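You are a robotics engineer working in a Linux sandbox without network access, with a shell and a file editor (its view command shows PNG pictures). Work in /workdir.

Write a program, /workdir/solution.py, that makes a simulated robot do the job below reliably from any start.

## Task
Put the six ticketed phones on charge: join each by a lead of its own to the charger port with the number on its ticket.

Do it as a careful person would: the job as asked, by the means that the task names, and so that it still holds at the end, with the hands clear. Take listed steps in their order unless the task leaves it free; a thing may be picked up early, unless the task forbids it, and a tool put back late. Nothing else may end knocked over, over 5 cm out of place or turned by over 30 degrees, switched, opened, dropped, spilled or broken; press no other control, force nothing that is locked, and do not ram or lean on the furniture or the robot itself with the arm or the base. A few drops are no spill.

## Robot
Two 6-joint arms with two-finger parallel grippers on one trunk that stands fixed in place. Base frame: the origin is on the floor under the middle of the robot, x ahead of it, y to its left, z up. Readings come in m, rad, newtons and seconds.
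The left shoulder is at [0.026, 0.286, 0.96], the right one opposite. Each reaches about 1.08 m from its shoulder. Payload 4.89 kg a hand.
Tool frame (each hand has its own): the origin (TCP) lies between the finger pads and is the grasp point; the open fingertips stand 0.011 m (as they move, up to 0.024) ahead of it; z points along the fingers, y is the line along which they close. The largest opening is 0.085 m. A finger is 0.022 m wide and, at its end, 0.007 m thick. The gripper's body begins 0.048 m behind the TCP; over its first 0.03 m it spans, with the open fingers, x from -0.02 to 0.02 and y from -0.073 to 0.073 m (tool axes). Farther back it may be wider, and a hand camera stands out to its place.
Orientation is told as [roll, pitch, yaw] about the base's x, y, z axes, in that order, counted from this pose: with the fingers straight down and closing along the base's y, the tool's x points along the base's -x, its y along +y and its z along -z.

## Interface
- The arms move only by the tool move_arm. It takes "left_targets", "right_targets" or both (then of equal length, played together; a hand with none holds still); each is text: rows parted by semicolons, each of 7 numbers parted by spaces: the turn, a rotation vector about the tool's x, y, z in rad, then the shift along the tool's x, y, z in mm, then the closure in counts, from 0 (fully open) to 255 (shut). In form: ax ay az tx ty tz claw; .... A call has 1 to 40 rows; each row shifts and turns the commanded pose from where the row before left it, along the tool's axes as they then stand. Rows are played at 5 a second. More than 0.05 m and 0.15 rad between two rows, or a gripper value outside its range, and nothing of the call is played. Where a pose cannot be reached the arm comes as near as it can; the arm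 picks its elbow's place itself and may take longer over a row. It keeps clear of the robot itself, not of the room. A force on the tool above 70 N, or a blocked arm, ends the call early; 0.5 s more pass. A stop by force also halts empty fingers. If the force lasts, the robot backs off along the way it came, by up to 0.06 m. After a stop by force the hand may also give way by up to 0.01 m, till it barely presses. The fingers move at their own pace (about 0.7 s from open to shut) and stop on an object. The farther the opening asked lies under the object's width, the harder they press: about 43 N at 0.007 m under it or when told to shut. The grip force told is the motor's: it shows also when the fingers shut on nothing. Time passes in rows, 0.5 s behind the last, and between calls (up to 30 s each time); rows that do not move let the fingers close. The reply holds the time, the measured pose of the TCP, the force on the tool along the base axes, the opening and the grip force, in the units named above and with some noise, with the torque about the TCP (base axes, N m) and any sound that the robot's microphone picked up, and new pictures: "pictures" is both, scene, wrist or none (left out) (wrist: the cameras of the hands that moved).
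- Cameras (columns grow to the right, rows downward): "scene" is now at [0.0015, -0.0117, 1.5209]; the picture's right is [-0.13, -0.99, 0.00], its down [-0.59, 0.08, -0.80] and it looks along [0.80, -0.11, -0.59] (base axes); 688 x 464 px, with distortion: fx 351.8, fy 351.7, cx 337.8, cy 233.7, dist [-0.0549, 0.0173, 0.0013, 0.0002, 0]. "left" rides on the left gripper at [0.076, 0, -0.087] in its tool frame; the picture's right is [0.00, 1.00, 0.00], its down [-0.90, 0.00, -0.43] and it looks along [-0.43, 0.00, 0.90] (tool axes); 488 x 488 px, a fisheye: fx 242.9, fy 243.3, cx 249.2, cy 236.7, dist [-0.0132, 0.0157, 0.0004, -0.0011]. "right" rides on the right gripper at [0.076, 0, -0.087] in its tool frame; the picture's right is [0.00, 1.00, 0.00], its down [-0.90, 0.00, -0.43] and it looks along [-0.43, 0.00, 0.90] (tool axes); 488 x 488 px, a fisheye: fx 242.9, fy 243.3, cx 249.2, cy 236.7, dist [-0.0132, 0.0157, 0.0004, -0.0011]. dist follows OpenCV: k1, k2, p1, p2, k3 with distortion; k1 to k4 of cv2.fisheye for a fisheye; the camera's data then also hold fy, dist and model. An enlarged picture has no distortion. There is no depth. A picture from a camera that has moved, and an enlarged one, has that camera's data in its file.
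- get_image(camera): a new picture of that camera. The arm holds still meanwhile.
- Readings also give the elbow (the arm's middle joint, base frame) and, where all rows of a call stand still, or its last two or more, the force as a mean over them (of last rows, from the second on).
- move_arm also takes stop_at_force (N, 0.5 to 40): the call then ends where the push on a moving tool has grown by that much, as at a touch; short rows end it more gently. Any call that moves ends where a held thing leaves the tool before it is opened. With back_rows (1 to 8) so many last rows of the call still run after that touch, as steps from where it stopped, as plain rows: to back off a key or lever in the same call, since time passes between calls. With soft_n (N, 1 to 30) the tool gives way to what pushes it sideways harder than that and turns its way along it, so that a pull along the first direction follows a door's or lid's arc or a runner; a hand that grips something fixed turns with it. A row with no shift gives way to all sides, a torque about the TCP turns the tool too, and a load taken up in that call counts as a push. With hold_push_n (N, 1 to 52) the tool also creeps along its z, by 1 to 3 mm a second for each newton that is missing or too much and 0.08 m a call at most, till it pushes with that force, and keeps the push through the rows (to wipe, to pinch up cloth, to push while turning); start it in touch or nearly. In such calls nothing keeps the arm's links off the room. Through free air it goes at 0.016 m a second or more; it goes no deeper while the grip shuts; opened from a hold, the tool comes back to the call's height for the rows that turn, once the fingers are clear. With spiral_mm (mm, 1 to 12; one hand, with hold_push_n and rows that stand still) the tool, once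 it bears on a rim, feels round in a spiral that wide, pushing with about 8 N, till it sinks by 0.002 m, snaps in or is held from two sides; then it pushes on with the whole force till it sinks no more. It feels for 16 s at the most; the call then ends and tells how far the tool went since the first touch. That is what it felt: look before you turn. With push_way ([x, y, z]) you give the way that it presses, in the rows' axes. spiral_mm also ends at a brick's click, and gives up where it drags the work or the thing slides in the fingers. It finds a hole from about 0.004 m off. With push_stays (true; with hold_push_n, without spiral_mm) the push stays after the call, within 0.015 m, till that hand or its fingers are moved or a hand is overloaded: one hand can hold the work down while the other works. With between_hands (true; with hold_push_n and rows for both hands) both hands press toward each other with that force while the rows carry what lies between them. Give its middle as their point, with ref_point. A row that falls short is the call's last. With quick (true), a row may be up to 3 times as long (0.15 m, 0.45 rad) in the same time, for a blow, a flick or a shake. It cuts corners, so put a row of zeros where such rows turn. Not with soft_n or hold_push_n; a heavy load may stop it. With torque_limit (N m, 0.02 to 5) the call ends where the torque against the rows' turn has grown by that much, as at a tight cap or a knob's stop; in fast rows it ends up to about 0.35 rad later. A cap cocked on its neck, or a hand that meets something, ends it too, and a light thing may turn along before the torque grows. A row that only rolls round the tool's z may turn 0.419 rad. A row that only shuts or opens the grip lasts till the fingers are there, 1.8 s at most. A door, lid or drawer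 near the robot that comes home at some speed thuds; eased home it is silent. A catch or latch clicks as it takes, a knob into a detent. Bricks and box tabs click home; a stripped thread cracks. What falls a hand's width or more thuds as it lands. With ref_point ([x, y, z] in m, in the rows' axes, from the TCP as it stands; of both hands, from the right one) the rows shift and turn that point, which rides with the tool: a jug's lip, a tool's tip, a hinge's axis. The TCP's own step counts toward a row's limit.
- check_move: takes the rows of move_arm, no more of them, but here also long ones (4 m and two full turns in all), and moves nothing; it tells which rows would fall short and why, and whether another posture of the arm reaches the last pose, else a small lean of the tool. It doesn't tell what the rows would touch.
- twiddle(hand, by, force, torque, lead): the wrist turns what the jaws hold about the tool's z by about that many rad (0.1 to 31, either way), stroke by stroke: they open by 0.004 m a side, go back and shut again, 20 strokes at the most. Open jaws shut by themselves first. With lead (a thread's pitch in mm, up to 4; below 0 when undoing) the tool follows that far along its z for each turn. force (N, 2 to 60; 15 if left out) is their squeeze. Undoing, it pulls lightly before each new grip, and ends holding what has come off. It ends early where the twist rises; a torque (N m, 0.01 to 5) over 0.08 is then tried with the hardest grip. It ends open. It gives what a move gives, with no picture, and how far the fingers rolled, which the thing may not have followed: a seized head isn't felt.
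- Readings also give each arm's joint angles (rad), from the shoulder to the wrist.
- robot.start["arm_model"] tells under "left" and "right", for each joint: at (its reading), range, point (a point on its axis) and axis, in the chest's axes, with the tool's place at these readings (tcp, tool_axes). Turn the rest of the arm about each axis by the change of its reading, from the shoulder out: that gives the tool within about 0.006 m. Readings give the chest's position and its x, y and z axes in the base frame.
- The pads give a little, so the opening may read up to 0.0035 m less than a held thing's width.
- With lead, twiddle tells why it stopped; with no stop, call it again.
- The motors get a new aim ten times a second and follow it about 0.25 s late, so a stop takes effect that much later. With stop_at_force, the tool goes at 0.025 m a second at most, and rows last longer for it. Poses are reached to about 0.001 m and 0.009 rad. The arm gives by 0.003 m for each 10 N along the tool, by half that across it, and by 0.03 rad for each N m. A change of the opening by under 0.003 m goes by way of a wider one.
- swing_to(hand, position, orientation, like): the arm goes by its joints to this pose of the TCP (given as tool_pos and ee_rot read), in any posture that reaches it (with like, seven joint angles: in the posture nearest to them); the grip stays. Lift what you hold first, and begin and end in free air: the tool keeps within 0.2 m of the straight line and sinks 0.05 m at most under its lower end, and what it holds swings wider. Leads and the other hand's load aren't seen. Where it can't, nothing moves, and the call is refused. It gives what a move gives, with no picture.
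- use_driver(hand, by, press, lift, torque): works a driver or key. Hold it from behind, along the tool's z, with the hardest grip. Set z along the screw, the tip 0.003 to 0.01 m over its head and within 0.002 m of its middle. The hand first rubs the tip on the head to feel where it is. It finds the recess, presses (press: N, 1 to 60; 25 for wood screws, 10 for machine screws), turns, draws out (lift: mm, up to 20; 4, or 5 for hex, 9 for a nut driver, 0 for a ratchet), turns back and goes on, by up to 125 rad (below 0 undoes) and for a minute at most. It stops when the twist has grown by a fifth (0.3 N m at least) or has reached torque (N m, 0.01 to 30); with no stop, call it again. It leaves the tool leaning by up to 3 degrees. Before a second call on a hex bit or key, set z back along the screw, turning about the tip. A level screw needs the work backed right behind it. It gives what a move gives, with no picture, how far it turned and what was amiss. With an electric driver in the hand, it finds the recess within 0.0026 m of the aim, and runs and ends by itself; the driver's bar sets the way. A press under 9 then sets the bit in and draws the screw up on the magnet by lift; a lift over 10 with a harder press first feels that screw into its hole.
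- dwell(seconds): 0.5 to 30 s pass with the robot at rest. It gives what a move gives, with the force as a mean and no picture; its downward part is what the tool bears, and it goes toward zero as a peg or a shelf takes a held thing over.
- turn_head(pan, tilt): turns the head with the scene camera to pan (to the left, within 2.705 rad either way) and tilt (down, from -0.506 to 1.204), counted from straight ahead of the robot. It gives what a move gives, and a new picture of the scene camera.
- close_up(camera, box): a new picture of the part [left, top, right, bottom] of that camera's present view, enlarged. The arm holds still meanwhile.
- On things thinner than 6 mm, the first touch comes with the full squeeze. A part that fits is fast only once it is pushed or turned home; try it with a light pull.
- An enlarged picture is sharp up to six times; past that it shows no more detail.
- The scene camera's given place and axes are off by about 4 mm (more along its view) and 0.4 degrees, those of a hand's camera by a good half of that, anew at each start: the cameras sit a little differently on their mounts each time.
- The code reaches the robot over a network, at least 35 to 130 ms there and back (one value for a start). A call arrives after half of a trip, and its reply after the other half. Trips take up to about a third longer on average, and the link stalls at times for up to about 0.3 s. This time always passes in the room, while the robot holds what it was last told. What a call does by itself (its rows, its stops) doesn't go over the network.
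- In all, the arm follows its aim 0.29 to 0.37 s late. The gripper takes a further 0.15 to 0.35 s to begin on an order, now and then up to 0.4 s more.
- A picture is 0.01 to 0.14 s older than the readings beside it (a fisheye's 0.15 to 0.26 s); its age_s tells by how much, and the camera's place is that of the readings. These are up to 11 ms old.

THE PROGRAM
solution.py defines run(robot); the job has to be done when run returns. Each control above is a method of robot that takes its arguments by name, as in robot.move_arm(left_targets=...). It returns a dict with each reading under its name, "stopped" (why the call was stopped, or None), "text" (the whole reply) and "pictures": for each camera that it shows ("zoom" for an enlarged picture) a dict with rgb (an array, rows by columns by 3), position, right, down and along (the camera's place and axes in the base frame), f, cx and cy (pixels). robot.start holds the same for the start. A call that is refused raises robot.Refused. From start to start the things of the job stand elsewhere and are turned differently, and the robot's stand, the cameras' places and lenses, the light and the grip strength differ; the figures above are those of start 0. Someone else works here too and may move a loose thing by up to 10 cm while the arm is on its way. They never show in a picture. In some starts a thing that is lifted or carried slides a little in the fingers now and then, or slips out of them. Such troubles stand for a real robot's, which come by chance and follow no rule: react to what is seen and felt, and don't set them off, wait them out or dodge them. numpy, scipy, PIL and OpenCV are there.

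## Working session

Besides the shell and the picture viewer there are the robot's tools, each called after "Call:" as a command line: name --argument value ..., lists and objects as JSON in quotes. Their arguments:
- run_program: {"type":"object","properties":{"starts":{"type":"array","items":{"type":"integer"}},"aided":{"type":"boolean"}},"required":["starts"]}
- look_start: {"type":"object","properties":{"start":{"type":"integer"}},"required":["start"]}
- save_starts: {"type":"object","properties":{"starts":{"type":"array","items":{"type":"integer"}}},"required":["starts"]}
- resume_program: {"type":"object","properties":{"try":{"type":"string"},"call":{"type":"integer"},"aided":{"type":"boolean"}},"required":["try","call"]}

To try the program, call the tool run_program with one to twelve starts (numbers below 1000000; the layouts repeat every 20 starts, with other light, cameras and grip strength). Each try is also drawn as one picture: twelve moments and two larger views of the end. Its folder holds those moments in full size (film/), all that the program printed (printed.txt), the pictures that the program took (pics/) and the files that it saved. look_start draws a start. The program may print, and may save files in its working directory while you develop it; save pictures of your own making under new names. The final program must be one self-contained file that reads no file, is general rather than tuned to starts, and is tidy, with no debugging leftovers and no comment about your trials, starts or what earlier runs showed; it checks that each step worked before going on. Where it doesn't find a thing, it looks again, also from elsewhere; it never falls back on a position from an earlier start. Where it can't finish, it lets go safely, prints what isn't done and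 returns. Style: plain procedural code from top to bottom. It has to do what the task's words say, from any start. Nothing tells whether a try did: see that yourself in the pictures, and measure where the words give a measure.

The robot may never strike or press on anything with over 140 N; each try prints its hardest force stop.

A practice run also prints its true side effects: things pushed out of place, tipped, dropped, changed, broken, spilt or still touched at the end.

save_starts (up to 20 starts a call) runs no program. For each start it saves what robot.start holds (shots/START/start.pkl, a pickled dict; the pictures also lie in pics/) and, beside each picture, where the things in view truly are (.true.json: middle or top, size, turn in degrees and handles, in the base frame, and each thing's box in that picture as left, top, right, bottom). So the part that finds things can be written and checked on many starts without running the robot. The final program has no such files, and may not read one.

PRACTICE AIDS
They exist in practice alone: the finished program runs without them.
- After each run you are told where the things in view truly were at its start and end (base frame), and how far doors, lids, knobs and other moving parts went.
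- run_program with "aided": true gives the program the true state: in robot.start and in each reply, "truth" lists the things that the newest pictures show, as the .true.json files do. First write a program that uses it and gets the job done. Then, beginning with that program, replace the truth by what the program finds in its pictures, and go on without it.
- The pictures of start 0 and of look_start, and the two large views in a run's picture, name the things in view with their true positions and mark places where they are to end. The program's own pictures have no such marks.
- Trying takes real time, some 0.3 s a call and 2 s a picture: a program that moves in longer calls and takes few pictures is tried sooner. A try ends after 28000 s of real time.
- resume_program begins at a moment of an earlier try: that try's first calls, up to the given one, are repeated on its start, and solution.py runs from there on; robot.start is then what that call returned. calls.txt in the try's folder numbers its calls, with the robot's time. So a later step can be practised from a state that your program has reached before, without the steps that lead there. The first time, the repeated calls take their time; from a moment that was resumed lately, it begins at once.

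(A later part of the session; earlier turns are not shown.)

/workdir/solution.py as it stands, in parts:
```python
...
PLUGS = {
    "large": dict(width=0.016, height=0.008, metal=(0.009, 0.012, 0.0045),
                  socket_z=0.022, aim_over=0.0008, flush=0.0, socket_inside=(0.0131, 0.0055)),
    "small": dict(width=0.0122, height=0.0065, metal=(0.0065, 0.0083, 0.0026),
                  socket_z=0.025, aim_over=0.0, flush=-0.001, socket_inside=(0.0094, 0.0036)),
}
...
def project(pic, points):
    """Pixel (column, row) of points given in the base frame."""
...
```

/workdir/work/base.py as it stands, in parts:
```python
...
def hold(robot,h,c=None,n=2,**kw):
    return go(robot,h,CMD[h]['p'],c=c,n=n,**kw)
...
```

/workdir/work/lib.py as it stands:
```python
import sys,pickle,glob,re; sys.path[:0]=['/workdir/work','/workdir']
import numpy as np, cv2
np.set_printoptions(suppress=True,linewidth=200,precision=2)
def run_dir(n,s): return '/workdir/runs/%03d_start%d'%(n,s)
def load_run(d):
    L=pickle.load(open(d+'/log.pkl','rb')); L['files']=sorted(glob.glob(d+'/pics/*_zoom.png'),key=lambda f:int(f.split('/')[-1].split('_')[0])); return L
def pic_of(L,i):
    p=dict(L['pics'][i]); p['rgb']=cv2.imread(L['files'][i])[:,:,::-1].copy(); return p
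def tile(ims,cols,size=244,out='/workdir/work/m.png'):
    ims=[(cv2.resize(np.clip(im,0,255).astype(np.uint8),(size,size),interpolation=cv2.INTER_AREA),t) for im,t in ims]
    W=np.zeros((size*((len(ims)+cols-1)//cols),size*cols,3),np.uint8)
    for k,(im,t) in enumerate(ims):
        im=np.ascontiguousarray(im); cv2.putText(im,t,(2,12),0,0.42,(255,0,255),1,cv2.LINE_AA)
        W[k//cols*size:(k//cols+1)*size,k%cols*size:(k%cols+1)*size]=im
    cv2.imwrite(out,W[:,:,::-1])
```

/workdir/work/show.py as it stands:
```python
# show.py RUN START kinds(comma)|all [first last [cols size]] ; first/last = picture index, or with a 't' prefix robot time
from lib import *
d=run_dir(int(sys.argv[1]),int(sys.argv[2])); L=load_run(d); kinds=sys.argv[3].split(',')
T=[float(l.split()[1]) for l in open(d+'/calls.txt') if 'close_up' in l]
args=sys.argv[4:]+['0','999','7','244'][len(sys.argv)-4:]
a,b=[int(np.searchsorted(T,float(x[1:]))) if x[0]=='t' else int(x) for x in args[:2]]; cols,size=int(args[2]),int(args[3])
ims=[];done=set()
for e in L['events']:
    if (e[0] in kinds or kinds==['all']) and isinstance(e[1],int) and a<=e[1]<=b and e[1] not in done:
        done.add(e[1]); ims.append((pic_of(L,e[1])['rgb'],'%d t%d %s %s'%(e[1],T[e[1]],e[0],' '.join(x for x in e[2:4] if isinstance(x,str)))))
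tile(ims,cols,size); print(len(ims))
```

View /workdir/work/m.png

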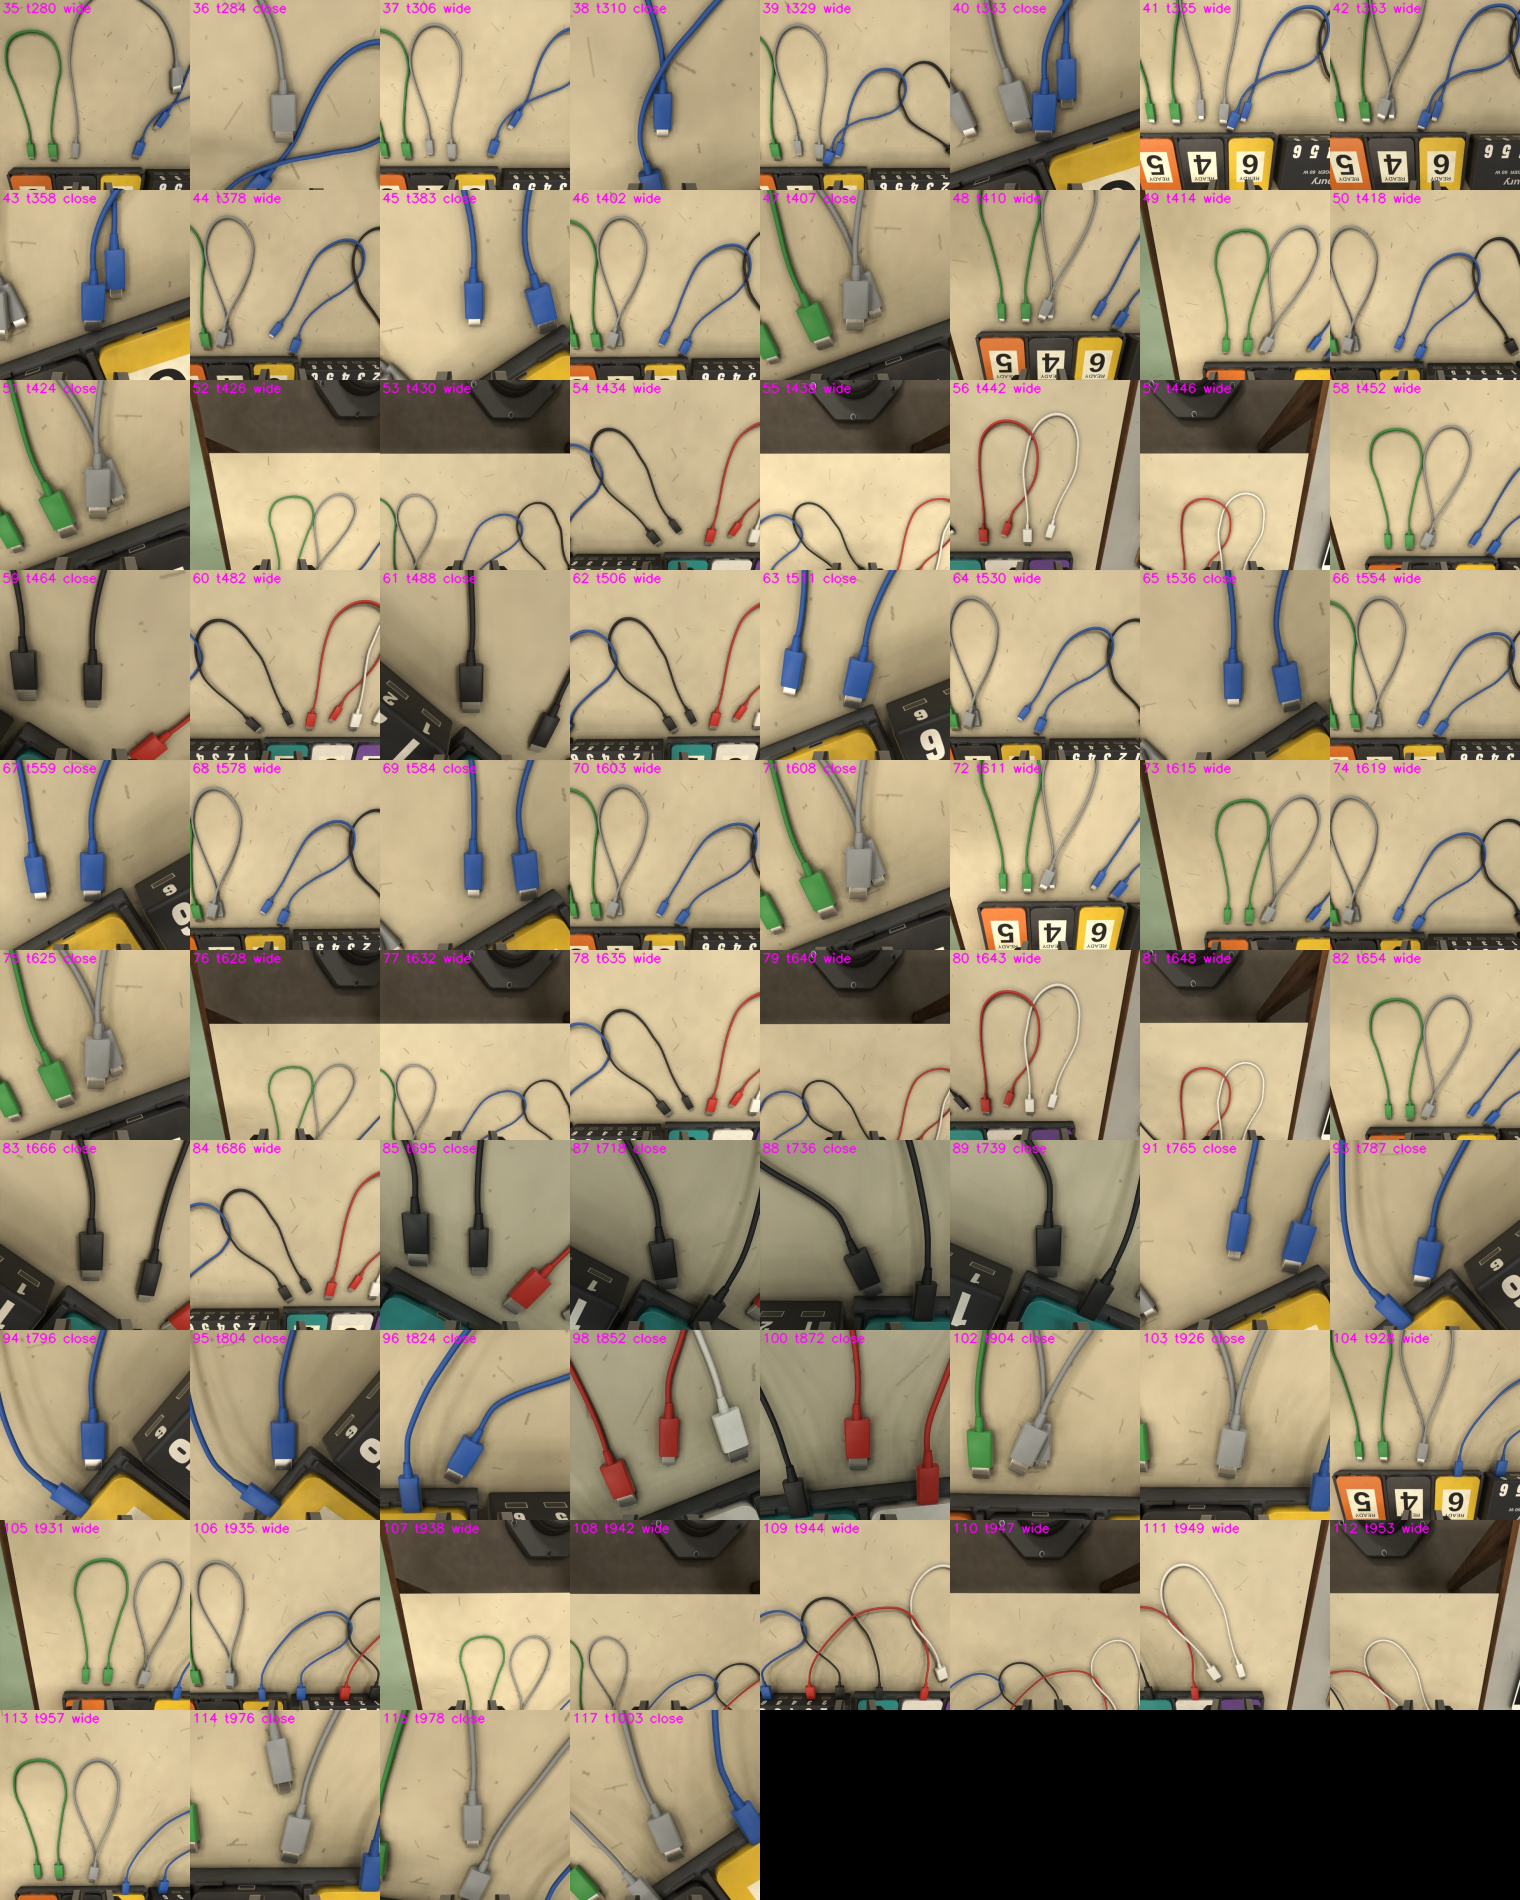

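```bash
cd /workdir/work && python3 show.py 10 33 all t300 t990 8 190; grep -v "^  mv" ../runs/010_start33/log.txt | awk '/LINED/{f=1} f' | grep -v "^pinch" | head -64 | cut -c1-80 | tr '\n' '|' | sed 's/  */ /g'
```

```text
62
LINED UP 623.80|GRIP black small left [-51.09 87.07] 0.12 s-4 l1 t1 c0 cov0|opening 12.90 42.90|gap [11.31 -0.12 0.25]|gap [-2.92 -0.05 0.43]|search black large|GRIP black large left [-18.37 156.97] 0.75 s-29 l1 t0 c76 cov0|cable red 54.25|UNCOVER black large red [-80.06 174.64 1.8 ] 0.10 13.95|opening 2.50 42.90|GRIP black large left [-18.03 156.86] 0.74 s-29 l1 t0 c76 cov0|cable black 64.12|DRAW black large [-54.84 119.27 1.8 ] 0.52|GRIP black large left [-29.78 163.39] 0.97 s-3 l1 t1 c7 cov0|opening 16.00 42.90|gap [12.78 0.4 -0.3 ]|gap [ 2.83 0.02 -1.77]|gap [11.94 0.01 -2.41]|gap [ 2.66 -0.04 -1.87]|gap [13.49 -0.17 1.6 ]|gap [6.85 0.45 0.83]|gap [13.11 0.15 -4.1 ]|gap [ 2.76 0.11 -2.16]|GRIP black large left [-23.77 101.6 ] 0.20 s-5 l1 t1 c0 cov0|opening 15.80 42.50|gap [13.06 -0.05 -1.2 ]|gap [-1.21 0.21 -0.24]|GRIP blue small right [ -32.53 -136.63] -0.47 s-5 l1 t1 c22 cov0|GRIP blue small right [ -32.97 -136.31] -0.47 s12 l1 t0 c22 cov0|GRIP blue small right [ -32.83 -136.32] -0.47 s-25 l1 t0 c22 cov0|opening 6.10 40.60|GRIP blue small right [ -37.23 -135.38] -0.20 s-5 l1 t1 c0 cov0|opening 12.60 42.40|gap [11.48 -0.26 -0.35]|gap [-2.09 -0.9 0.55]|GRIP blue large right [-21.83 -64.82] -0.60 s-5 l1 t1 c0 cov0|opening 16.10 43.20|gap [12.68 0.41 -1. ]|gap [-0.38 -0.45 -0.33]|GRIP red small left [-41.04 214.46] -0.17 s-8 l4 t0 c17 cov0|GRIP red small left [-43.07 210.07] -0.17 s-20 l1 t0 c26 cov0|GRIP red small left [-43.03 202.29] -0.27 s17 l1 t0 c23 cov0|opening 12.20 42.50|GRIP red small left [-38.05 189.22] -0.01 s-5 l1 t1 c0 cov0|opening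 12.40 42.70|gap [ 9.35 -0.53 0.35]|gap [-2. -0.22 0.22]|GRIP red large left [-26.25 236.72] 0.31 s-25 l1 t0 c28 cov0|opening 6.00 40.90|GRIP red large left [-36.98 173.77] 0.00 s-5 l1 t1 c0 cov0|opening 15.70 42.70|gap [13.35 0.49 -0.59]|gap [-0.15 0.15 -0.01]|GRIP grey small right [ -44.36 -209.37] -0.44 s-5 l1 t1 c0 cov0|opening 12.50 43.30|gap [ 9.62 0.16 -0.24]|gap [-1.82 -0.37 0.5 ]|GRIP grey large right [ -21.49 -184.64] -0.64 s-5 l1 t1 c0 cov0|opening 16.20 42.50|gap [11.72 -0.16 -1.18]|gap [-0.63 -0.69 -0.61]|GRIP white small left [-39.97 293.99] -0.15 s-5 l1 t1 c0 cov0|opening 12.50 43.40|gap [ 9.84 0.34 -0.43]|
```

View /workdir/work/m.png

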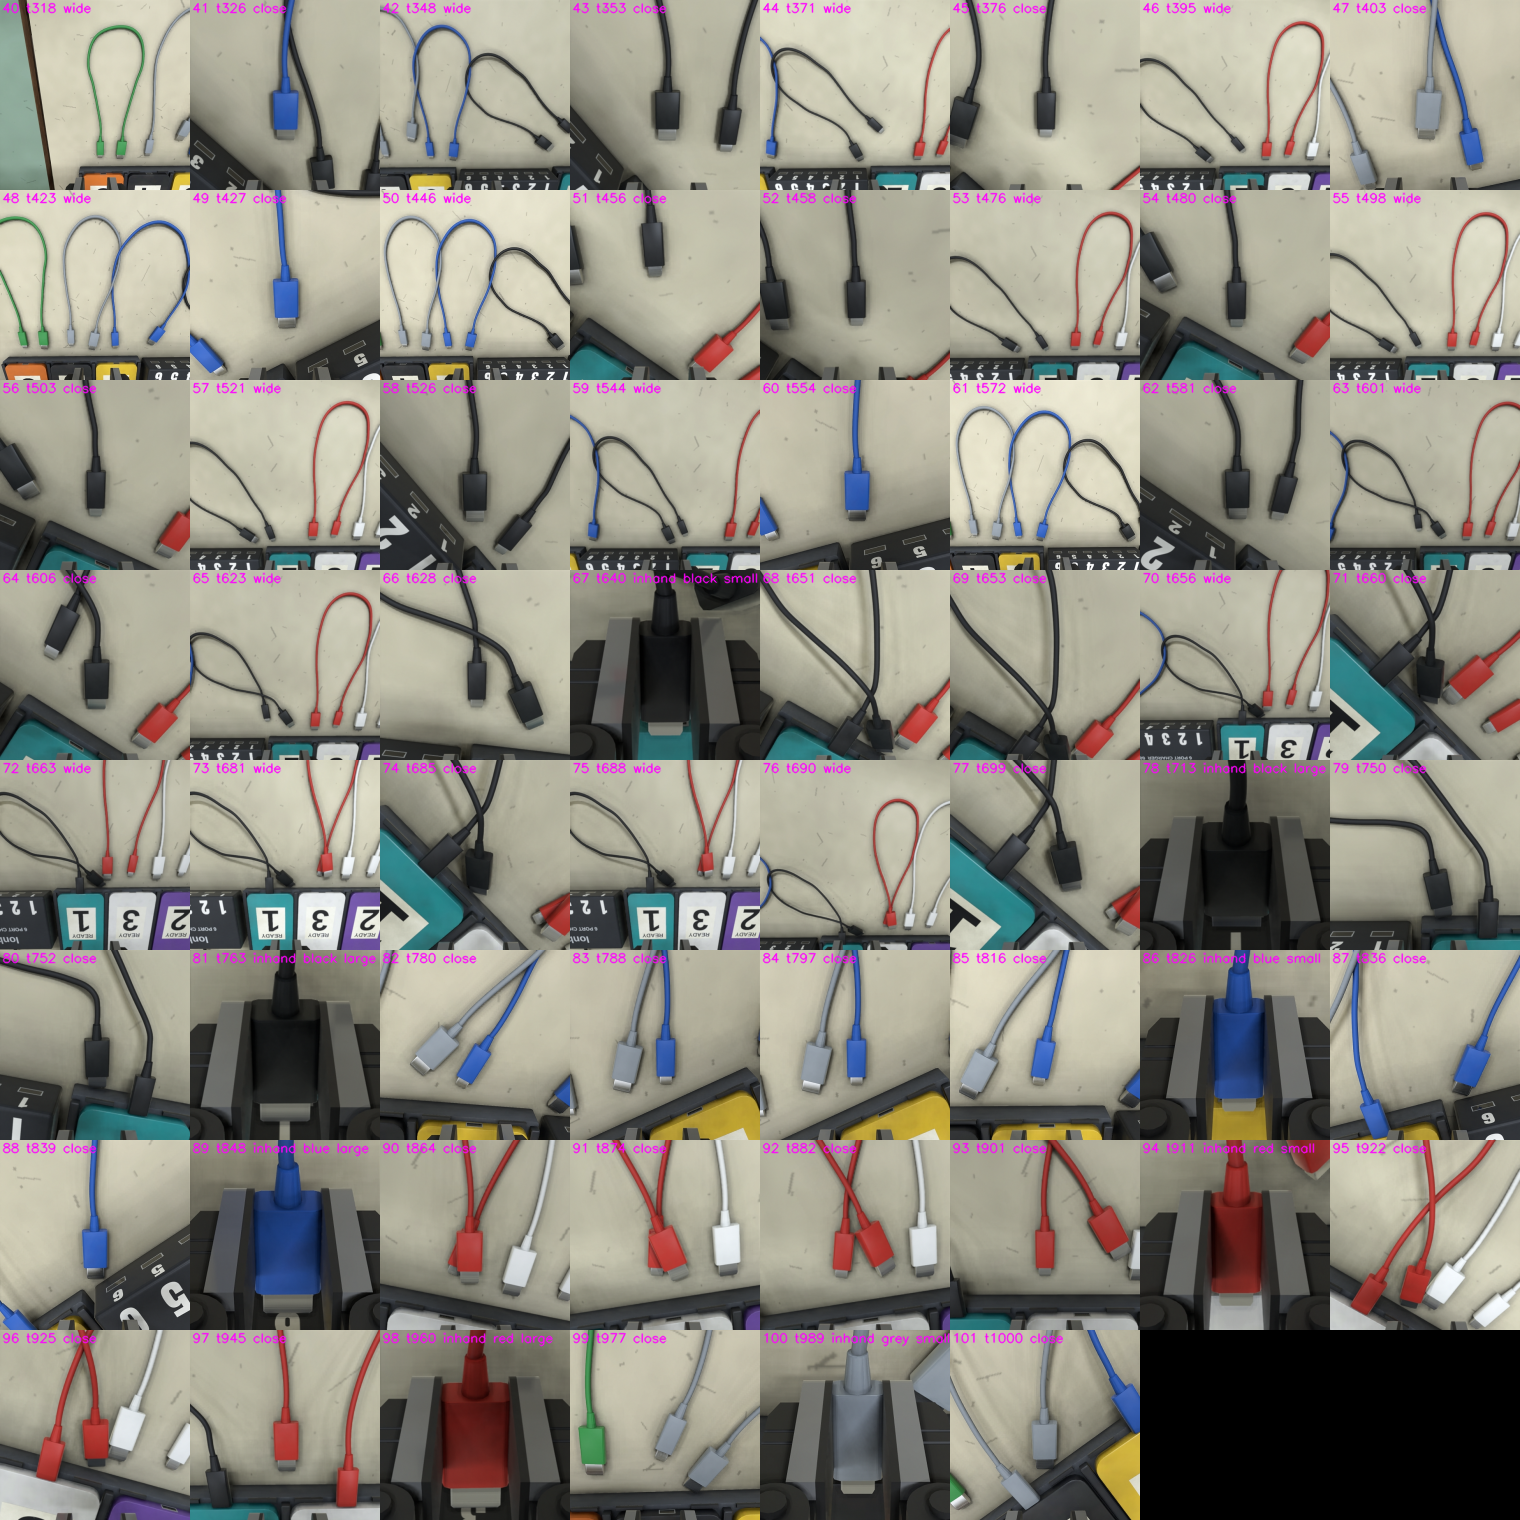

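```bash
cd /workdir/work; python3 - <<'EOF'
from lib import *
ims=[]
for s,t0,t1,kinds in ((24,385,720,('wide','close')),(36,0,9999,('inhand',))):
    d=run_dir(10,s); L=load_run(d); T=[float(l.split()[1]) for l in open(d+'/calls.txt') if 'close_up' in l]
    for e in L['events']:
        if e[0] in kinds and t0<T[e[1]]<t1: ims.append((pic_of(L,e[1])['rgb'],'%d: %d t%d'%(s,e[1],T[e[1]])))
tile(ims,8,190)
EOF
awk '/LINED/{f=1} f' ../runs/010_start36/log.txt | grep -n "" | awk -F: '{print}' | sed -n '/51[0-9]\.[0-9]0 /,+24p' | head -34 | cut -c1-150
```

```text
142:  mv r 512.00 [ 2.09 -0.43 -0.56] [ 0.01 -4.12  4.15] [-0.4, -0.2, 0.0] 23.10  
143:  mv r 513.80 [ 1.59  0.57 -0.66] [ 0.01 -3.61  3.63] [0.1, 1.3, 0.2] 23.10 stopped in row 4 (right hand): the force on the tool changed by as muc
144:pinch [ 1.59  0.57 -0.66]
145:  mv r 515.20 [1.71 0.67 0.26] [ 0.01 -3.61  3.63] [-0.4, 0.4, 2.1] 15.70  
146:opening 15.70 41.10
147:  mv r 524.20 [0.59 0.   1.04] [-0.   -3.   -0.88] [0.2, -0.5, 0.8] 15.70  
148:  mv r 525.80 [1.49 0.39 0.98] [-0.   -3.   -0.88] [0.8, 0.3, 1.1] 15.70  
149:  mv r 526.70 [1.88 0.76 0.86] [ 0.   -2.5   0.27] [1.0, -0.4, 1.8] 15.70  
150:gap [12.05 -0.49 -0.99]
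151:  mv r 529.10 [13.91  0.75  0.04] [ 1.01 16.86 -0.78] [-19.9, -2.4, 4.9] 15.70  ['heard: snap']
152:  mv r 530.60 [-5.87  0.71  0.02] [ 1.01 16.86 -0.78] [-20.1, -2.2, 5.1] 15.70  
153:gap [ 0.04 -0.55 -0.23]
154:  mv r 531.60 [-2.01  0.72 -0.08] [ 0.    9.86 -0.77] [-6.7, 0.0, 0.1] 15.70  
155:  mv r 533.40 [-1.41  0.44  0.44] [-2.01  7.39  1.43] [0.9, 0.1, 1.9] 19.80  
156:  mv r 534.50 [1.07 1.15 0.54] [-1.6  -3.09  0.13] [0.6, -1.0, -0.1] 19.80  
157:  mv r 537.70 [-1.7 -0.5 -0.3] [-0. -3. -2.] [1.3, 0.2, -0.6] 19.80  
158:  mv l 540.60 [3.96 1.07 2.31] [-0.    2.    0.67] [0.2, -0.3, -0.3] 19.60  
159:GRIP white small left [-36.51 292.53] 0.00 s-5 l1 t1 c0 cov0
160:  mv l 542.50 [3.43 1.08 1.54] [-0. -2. -4.] [0.0, 0.0, 0.8] 19.60  
161:  mv l 544.80 [ 0.23 -0.72  3.34] [-0.    0.25 -3.5 ] [-0.1, 0.7, -0.4] 19.60  
162:  mv l 545.70 [0.39 0.09 2.39] [-0.    0.22 -3.06] [-0.4, -0.3, -0.4] 19.60  
163:  mv l 547.30 [ 0.43 -0.62  1.44] [-0.    0.19 -2.68] [0.7, 0.8, -0.4] 19.60  
164:  mv l 548.20 [ 0.73 -0.04  0.51] [-0.    0.17 -2.34] [-1.8, -0.1, 1.4] 19.60  
165:pinch [ 0.43  0.38 -0.46]
166:  mv l 549.60 [ 0.64 -0.04  0.64] [-0.    0.15 -2.05] [0.1, -0.1, -0.2] 12.30  
```

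View /workdir/work/m.png

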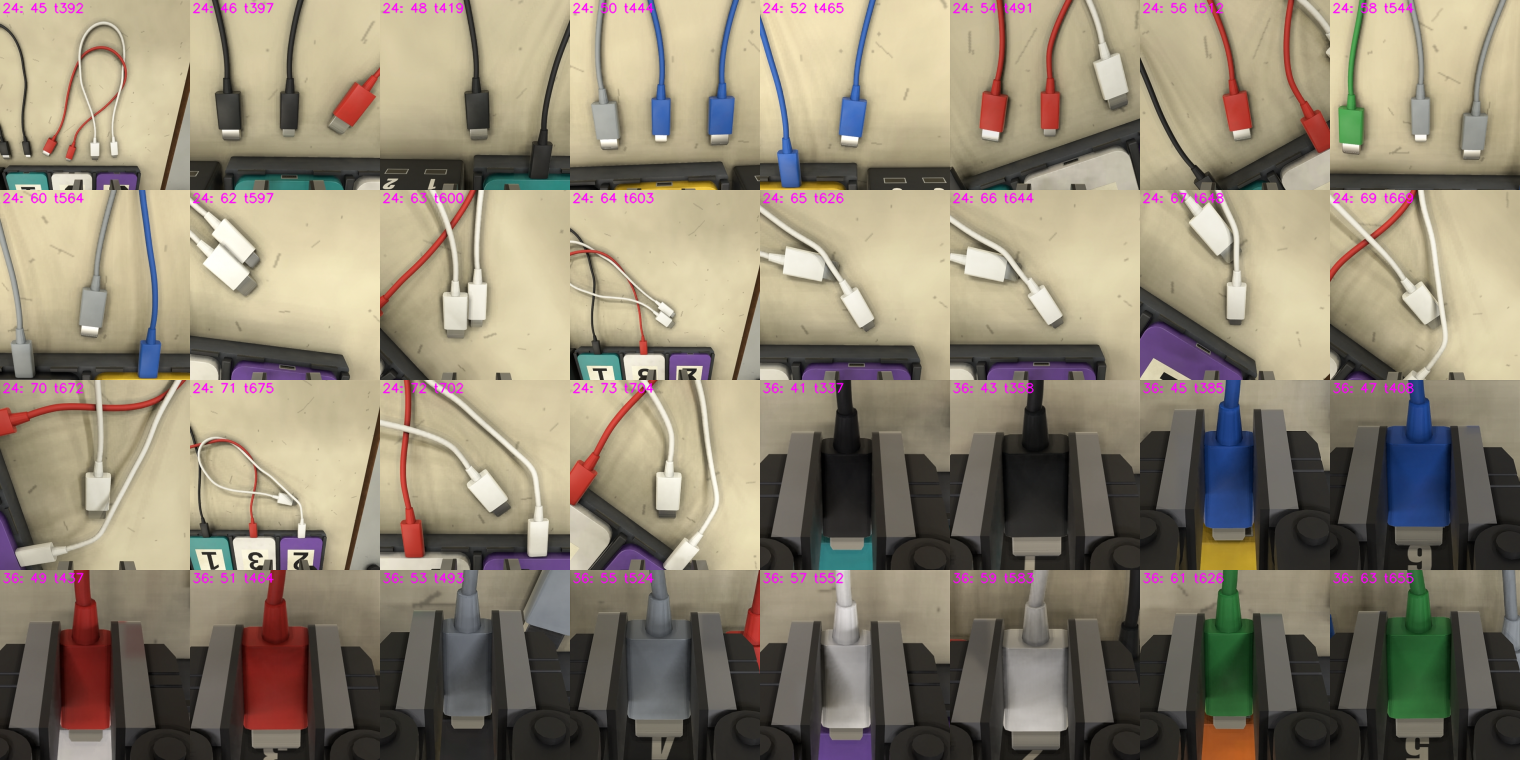

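```bash
cd /workdir/work && awk '/LINED/{f=1} f&&/GRIP white large/{g=1} g{print} /GRIP green small/&&g{exit}' ../runs/010_start36/log.txt | cut -c1-130; python3 - <<'EOF'
from lib import *
import solution as S
ims=[]
for s,i in ((36,59),(36,55),(33,78),(33,81),(36,57),(24,47),(21,None),(25,None)):
    L=load_run(run_dir(10,s))
    e=[e for e in L['events'] if e[0]=='inhand' and (e[1]==i or i is None)][-3 if i is None else 0]
    p=pic_of(L,e[1]); hold=e[4]; sh=S.PLUGS[e[3]]
    im=np.clip(p['rgb']*(2.0 if e[2]=='black' else 1),0,255).astype(np.uint8)
    c=p['tool_pos']+p['tool_axes']@hold['middle']
    for cen,size in ((c,(0.024,sh['width'],sh['height'])),(c+p['tool_axes']@[-0.012-sh['metal'][0]/2,0,0],sh['metal'])):
        sg=np.array([(i,j,k) for i in (-1,1) for j in (-1,1) for k in (-1,1)])
        uv=S.project(p,cen+(sg*np.array(size)/2)@p['tool_axes'].T)
        for a in range(8):
            for b in range(a):
                if np.abs(sg[a]-sg[b]).sum()==2: cv2.line(im,tuple(uv[a].round().astype(int)),tuple(uv[b].round().astype(int)),(255,255,0),1)
    ims.append((im,'%d %d'%(s,e[1])))
    print(s,e[1],1000*hold['middle'],p['f'])
tile(ims,4,380)
EOF
```

```text
GRIP white large left [-39.93 252.66] 0.08 s-5 l1 t1 c0 cov0
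  mv l 565.30 [-1.24 -0.14 -0.06] [ 2. -3.  3.] [-0.3, -0.4, 0.8] 22.90  
  mv l 567.50 [-0.14 -0.24 -0.16] [ 1.75 -1.62  2.63] [0.2, 0.5, -1.3] 22.90  
  mv l 569.10 [ 0.96 -0.64  1.14] [ 1.53 -1.42  2.3 ] [0.0, 0.1, -0.8] 22.90  
  mv l 570.00 [0.7  0.03 1.8 ] [ 1.34 -1.24  2.01] [-0.5, 0.0, 0.4] 22.90  
  mv l 571.10 [ 0.46 -0.2   1.21] [ 1.17 -1.09  1.76] [0.1, -0.5, 0.1] 22.90  
pinch [-0.14 -0.14 -0.16]
  mv l 572.70 [ 0.4  -0.48  1.16] [ 1.03 -0.95  1.54] [0.1, 1.4, 1.2] 16.30  
opening 16.30 40.60
  mv l 583.50 [ 1.12  1.11 -1.56] [ 3.   -0.01 -4.88] [-0.4, 0.2, 0.0] 16.30  
  mv l 585.10 [0.72 1.2  0.99] [ 3.   -0.01 -4.88] [-0.9, 0.9, 0.5] 16.30  
  mv l 586.00 [0.01 0.86 0.76] [ 2.62 -0.01 -4.27] [0.1, 0.3, -0.1] 16.30  
gap [13.48  0.04 -0.89]
  mv l 588.40 [ 1.51 -0.45  0.36] [-0.65 17.   -5.74] [-19.3, -0.3, 2.6] 16.30  
  mv l 589.90 [-5.79 -0.47  0.36] [-0.65 17.   -5.74] [-19.6, -0.9, 2.9] 16.30  
gap [12.34  1.17 -0.51]
  mv l 591.10 [-0.02  0.64  0.76] [-0.71  4.    1.27] [-3.0, -1.0, 0.1] 16.30  
  mv l 592.00 [ 0.02  0.1  -0.41] [ 2.   -2.    0.13] [-2.4, -1.2, -1.3] 16.30  
gap [12.94 -0.05 -2.2 ]
  mv l 594.40 [ 1.22 -0.62  0.07] [-2.34 14.41 -8.89] [-19.7, -0.6, 1.5] 16.30  
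  mv l 596.00 [-5.81 -0.64  0.07] [-2.33 15.41 -9.89] [-21.7, -1.2, 2.8] 16.30  
gap [11.99  0.52 -2.52]
  mv l 597.10 [-0.4  -0.12 -0.43] [-2.4  3.4 -2.9] [-4.9, -2.1, 0.0] 16.30  
  mv l 598.00 [0.02 0.4  1.09] [-2.    0.   -2.88] [-3.8, -1.7, 1.2] 16.30  
  mv l 599.00 [-0.07  0.83  1.35] [-1.6  0.  -2.3] [-3.6, -1.6, 2.4] 16.30  
  mv l 600.00 [-0.02  0.58  1.37] [-3.33 -0.    0.08] [-2.2, 0.1, 2.7] 16.30  
gap [12.98  0.01  0.61]
  mv l 602.30 [10.38  0.2   1.68] [-1.86  9.    0.09] [-11.5, 2.3, 4.3] 16.30  
  mv l 603.90 [-0.35  0.56  1.58] [-3.86 12.    0.11] [-16.9, 2.7, 6.5] 16.30  ['heard: snap']
  mv l 605.40 [-4.97  0.54  1.58] [-3.85 14.   -0.89] [-18.5, 4.1, 7.4] 16.30  
gap [-0.33 -0.08  0.28]
  mv l 606.40 [-1.96  0.65  1.38] [ 3.14  3.   -0.93] [-5.8, 1.2, 2.2] 16.30  
  mv l 608.90 [-1.17  0.39  2.13] [ 2.36  4.25 -0.7 ] [0.8, -0.4, 1.6] 19.50  
  mv l 610.00 [-0.34 -0.29 -1.26] [ 1.89 -5.6   0.45] [-0.6, -0.4, 0.3] 20.20  
  mv l 613.60 [ 3.  -0.4 -5.8] [ 2.99 -7.   -2.99] [-0.3, -0.4, 0.1] 19.70  
  mv r 616.30 [-3.26  0.46  0.7 ] [ 2.99 -5.   -1.99] [-0.4, 0.5, 0.2] 19.80  
GRIP green small right [ -38.51 -293.58] 0.00 s-5 l1 t1 c0 cov0
36 59 [-5.14  0.   20.95] 1411.2
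36 55 [-3.51 -0.   20.65] 1411.2
33 78 [-2.51  0.   21.69] 1415.6
33 81 [-4.08  0.   21.79] 1433.4
36 57 [-4.56 -0.   21.49] 1413.4
24 47 [-5.18  0.   21.69] 1431.2
21 63 [-4.94  0.   21.06] 1411.2
25 89 [-3.43  0.   21.43] 1433.4
```

View /workdir/work/m.png

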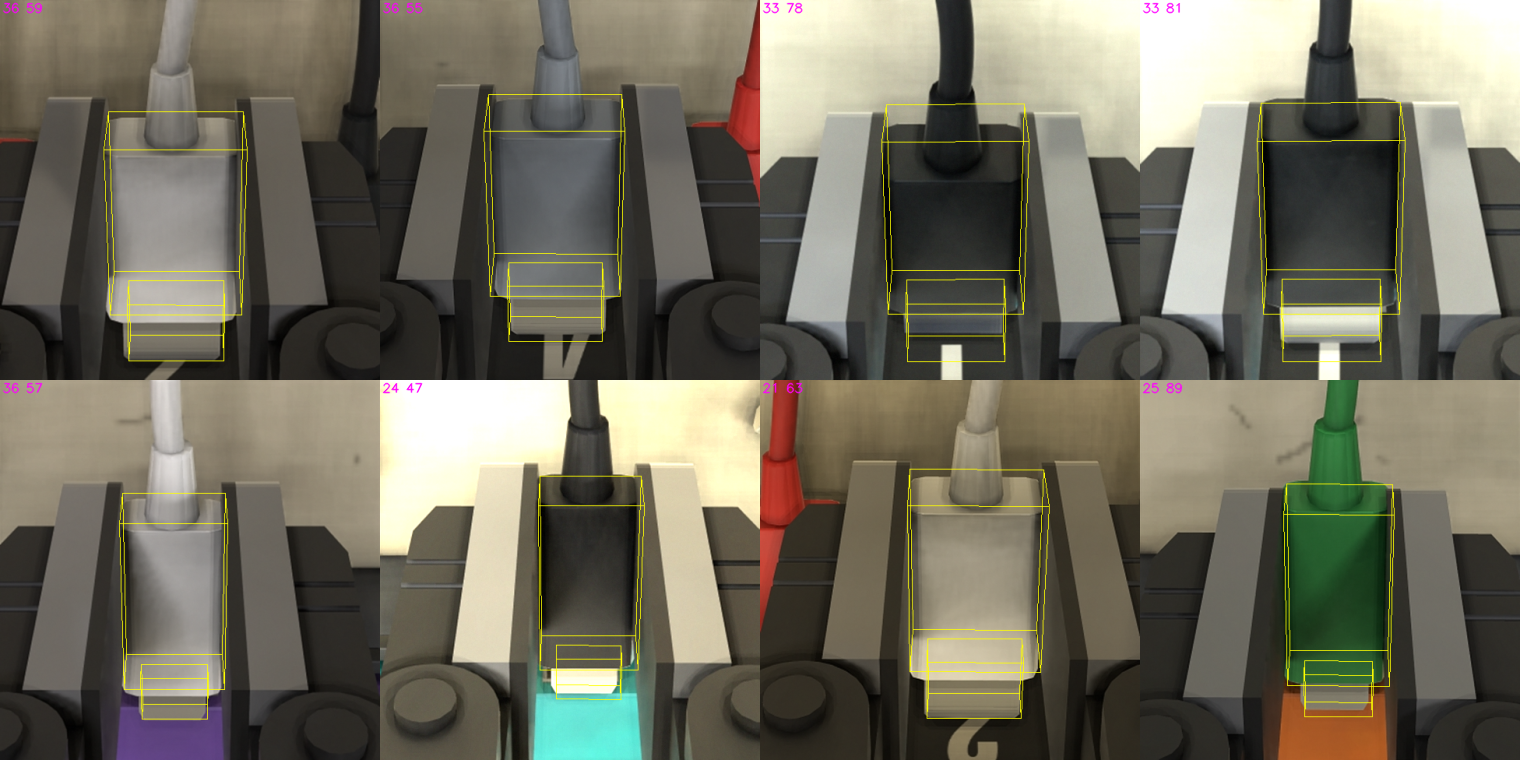

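```bash
cd /workdir/work && cat > t12.py <<'EOF'
import glob,re,numpy as np
rows={'large':[], 'small':[]}; first={'large':[], 'small':[]}
for f in sorted(glob.glob('/workdir/runs/0[01][09]_start*/log.txt')):
    L=open(f).read().split('\n'); kind=None; i=0
    while i<len(L):
        l=L[i]
        if l.startswith('GRIP'): kind=l.split()[2]
        if l.startswith('gap') and float(re.findall(r'-?\d+\.?\d*',l)[0])>8 and L[i+1].startswith('  mv') :
            j=i+1; seq=[]
            while L[j].startswith('  mv'):
                m=re.findall(r'\[([^\]]*)\]',L[j]); seq.append((float(m[0].split()[0]),float(m[2].split(',')[0]),'snap' in L[j])); j+=1
            if L[j].startswith('gap') and any(s[2] for s in seq):
                x=[0.0]
                for k in range(1,len(seq)): x.append(x[-1]+seq[k][0]-0.3*seq[k-1][1])
                heard=False
                for k in range(len(seq)-1):
                    heard|=seq[k][2]; rows[kind].append((round(x[-1]-x[k],1),seq[k][1],heard))
                i=j
        i+=1
for k in rows:
    print(k,'not yet heard, mm left:',sorted(r[0] for r in rows[k] if not r[2]))
    print(k,'heard, mm left:',sorted(r[0] for r in rows[k] if r[2])[-25:])
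EOF
python3 t12.py
```

```text
large not yet heard, mm left: [1.0, 1.5, 1.9, 2.1, 2.4, 2.6, 2.8, 3.2, 3.3, 4.1]
large heard, mm left: [0.1, 0.1, 0.1, 0.1, 0.1, 0.1, 0.2, 0.2, 0.2, 0.2, 0.2, 0.2, 0.2, 0.2, 0.2, 0.2, 0.3, 0.3, 0.3, 0.3, 0.3, 0.4, 1.0, 1.0, 1.2]
small not yet heard, mm left: []
small heard, mm left: [0.1, 0.1, 0.1, 0.1, 0.1, 0.1, 0.1, 0.1, 0.1, 0.1, 0.1, 0.1, 0.1, 0.1, 0.1, 0.1, 0.1, 0.2, 0.2, 0.2, 0.3, 0.3, 0.4, 0.4, 1.3]
```

```bash
cd /workdir && ls runs/010_start24/ runs/010_start24/film | head -40; f=$(ls shots/4/pics/*scene.true.json); head -c 700 $f; echo; grep -h "^fit" runs/010_start24/log.txt | tail -1;  grep -h "^fit" runs/010_start37/log.txt | tail -1; grep -h "^SEAT" runs/010_start24/log.txt | tr '\n' '|'
```

```text
runs/010_start24/:
calls.txt
film
film.png
log.pkl
log.txt
pics
printed.txt
solution.py

runs/010_start24/film:
00_0s.png
01_32s.png
02_69s.png
03_95s.png
04_137s.png
05_196s.png
06_271s.png
07_379s.png
08_528s.png
09_619s.png
10_726s.png
11_831s.png
{"time_s": 0.0, "things": [{"name": "white charging lead", "centre": [0.506, 0.223, 0.74], "corners": [[0.446, 0.247, 0.736], [0.448, 0.2, 0.736], [0.588, 0.193, 0.744], [0.588, 0.253, 0.743]], "top_z": 0.744, "box": [226, 257, 259, 307]}, {"name": "large white plug", "centre": [0.607, 0.193, 0.744], "size": [0.016, 0.008, 0.042], "yaw": -90.0, "tilt": 90, "foot_top_z": [0.74, 0.748], "box": [255, 245, 261, 257]}, {"name": "small white plug", "centre": [0.606, 0.253, 0.743], "size": [0.012, 0.007, 0.04], "yaw": -90.0, "tilt": 90, "foot_top_z": [0.74, 0.747], "box": [233, 247, 239, 258]}, {"name": "red charging lead", "centre": [0.61, 0.235, 0.745], "corners": [[0.55, 0.222, 0.749], [0.682, 0
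fit [764.57  14.53 739.79  -1.7   -1.84   0.47  -2.59  -3.1    2.03  -3.19   3.33  -3.76  -1.58  -1.22  -0.74  -2.76] rms 0.75
fit [764.18  15.61 739.38   2.29   0.88  -1.35   1.51  -1.71   2.09  -2.17   0.02   3.12  -0.68   4.16   4.87  -0.13] rms 0.71
SEAT 79 green small 0.88 [-1.87 -0.14] 3.06|SEAT 80 grey small 0.89 [-1.36  0.12] 2.29|SEAT 81 blue small 0.87 [-1.26 -0.76] 3.82|SEAT 82 blue large 0.97 [ 0.33 -0.18] 0.76|SEAT 83 green large 0.99 [-0.18 -0.  ] 0.00|SEAT 84 grey large 0.77 [ 0.5  -0.07] 0.00|SEAT 85 red large 0.99 [0.02 0.32] -0.76|SEAT 86 white large 0.99 [ 0.98 -0.4 ] -2.29|SEAT 87 black large 0.92 [-1.12  0.41] -1.53|SEAT 88 black small 0.83 [-2.53  0.17] 2.29|SEAT 89 red small 0.98 [-1.18  1.33] 0.00|SEAT 90 white small 0.96 [-0.09  1.15] 5.35|SEAT 91 white small 0.96 [-0.6   1.48] 2.29|
```

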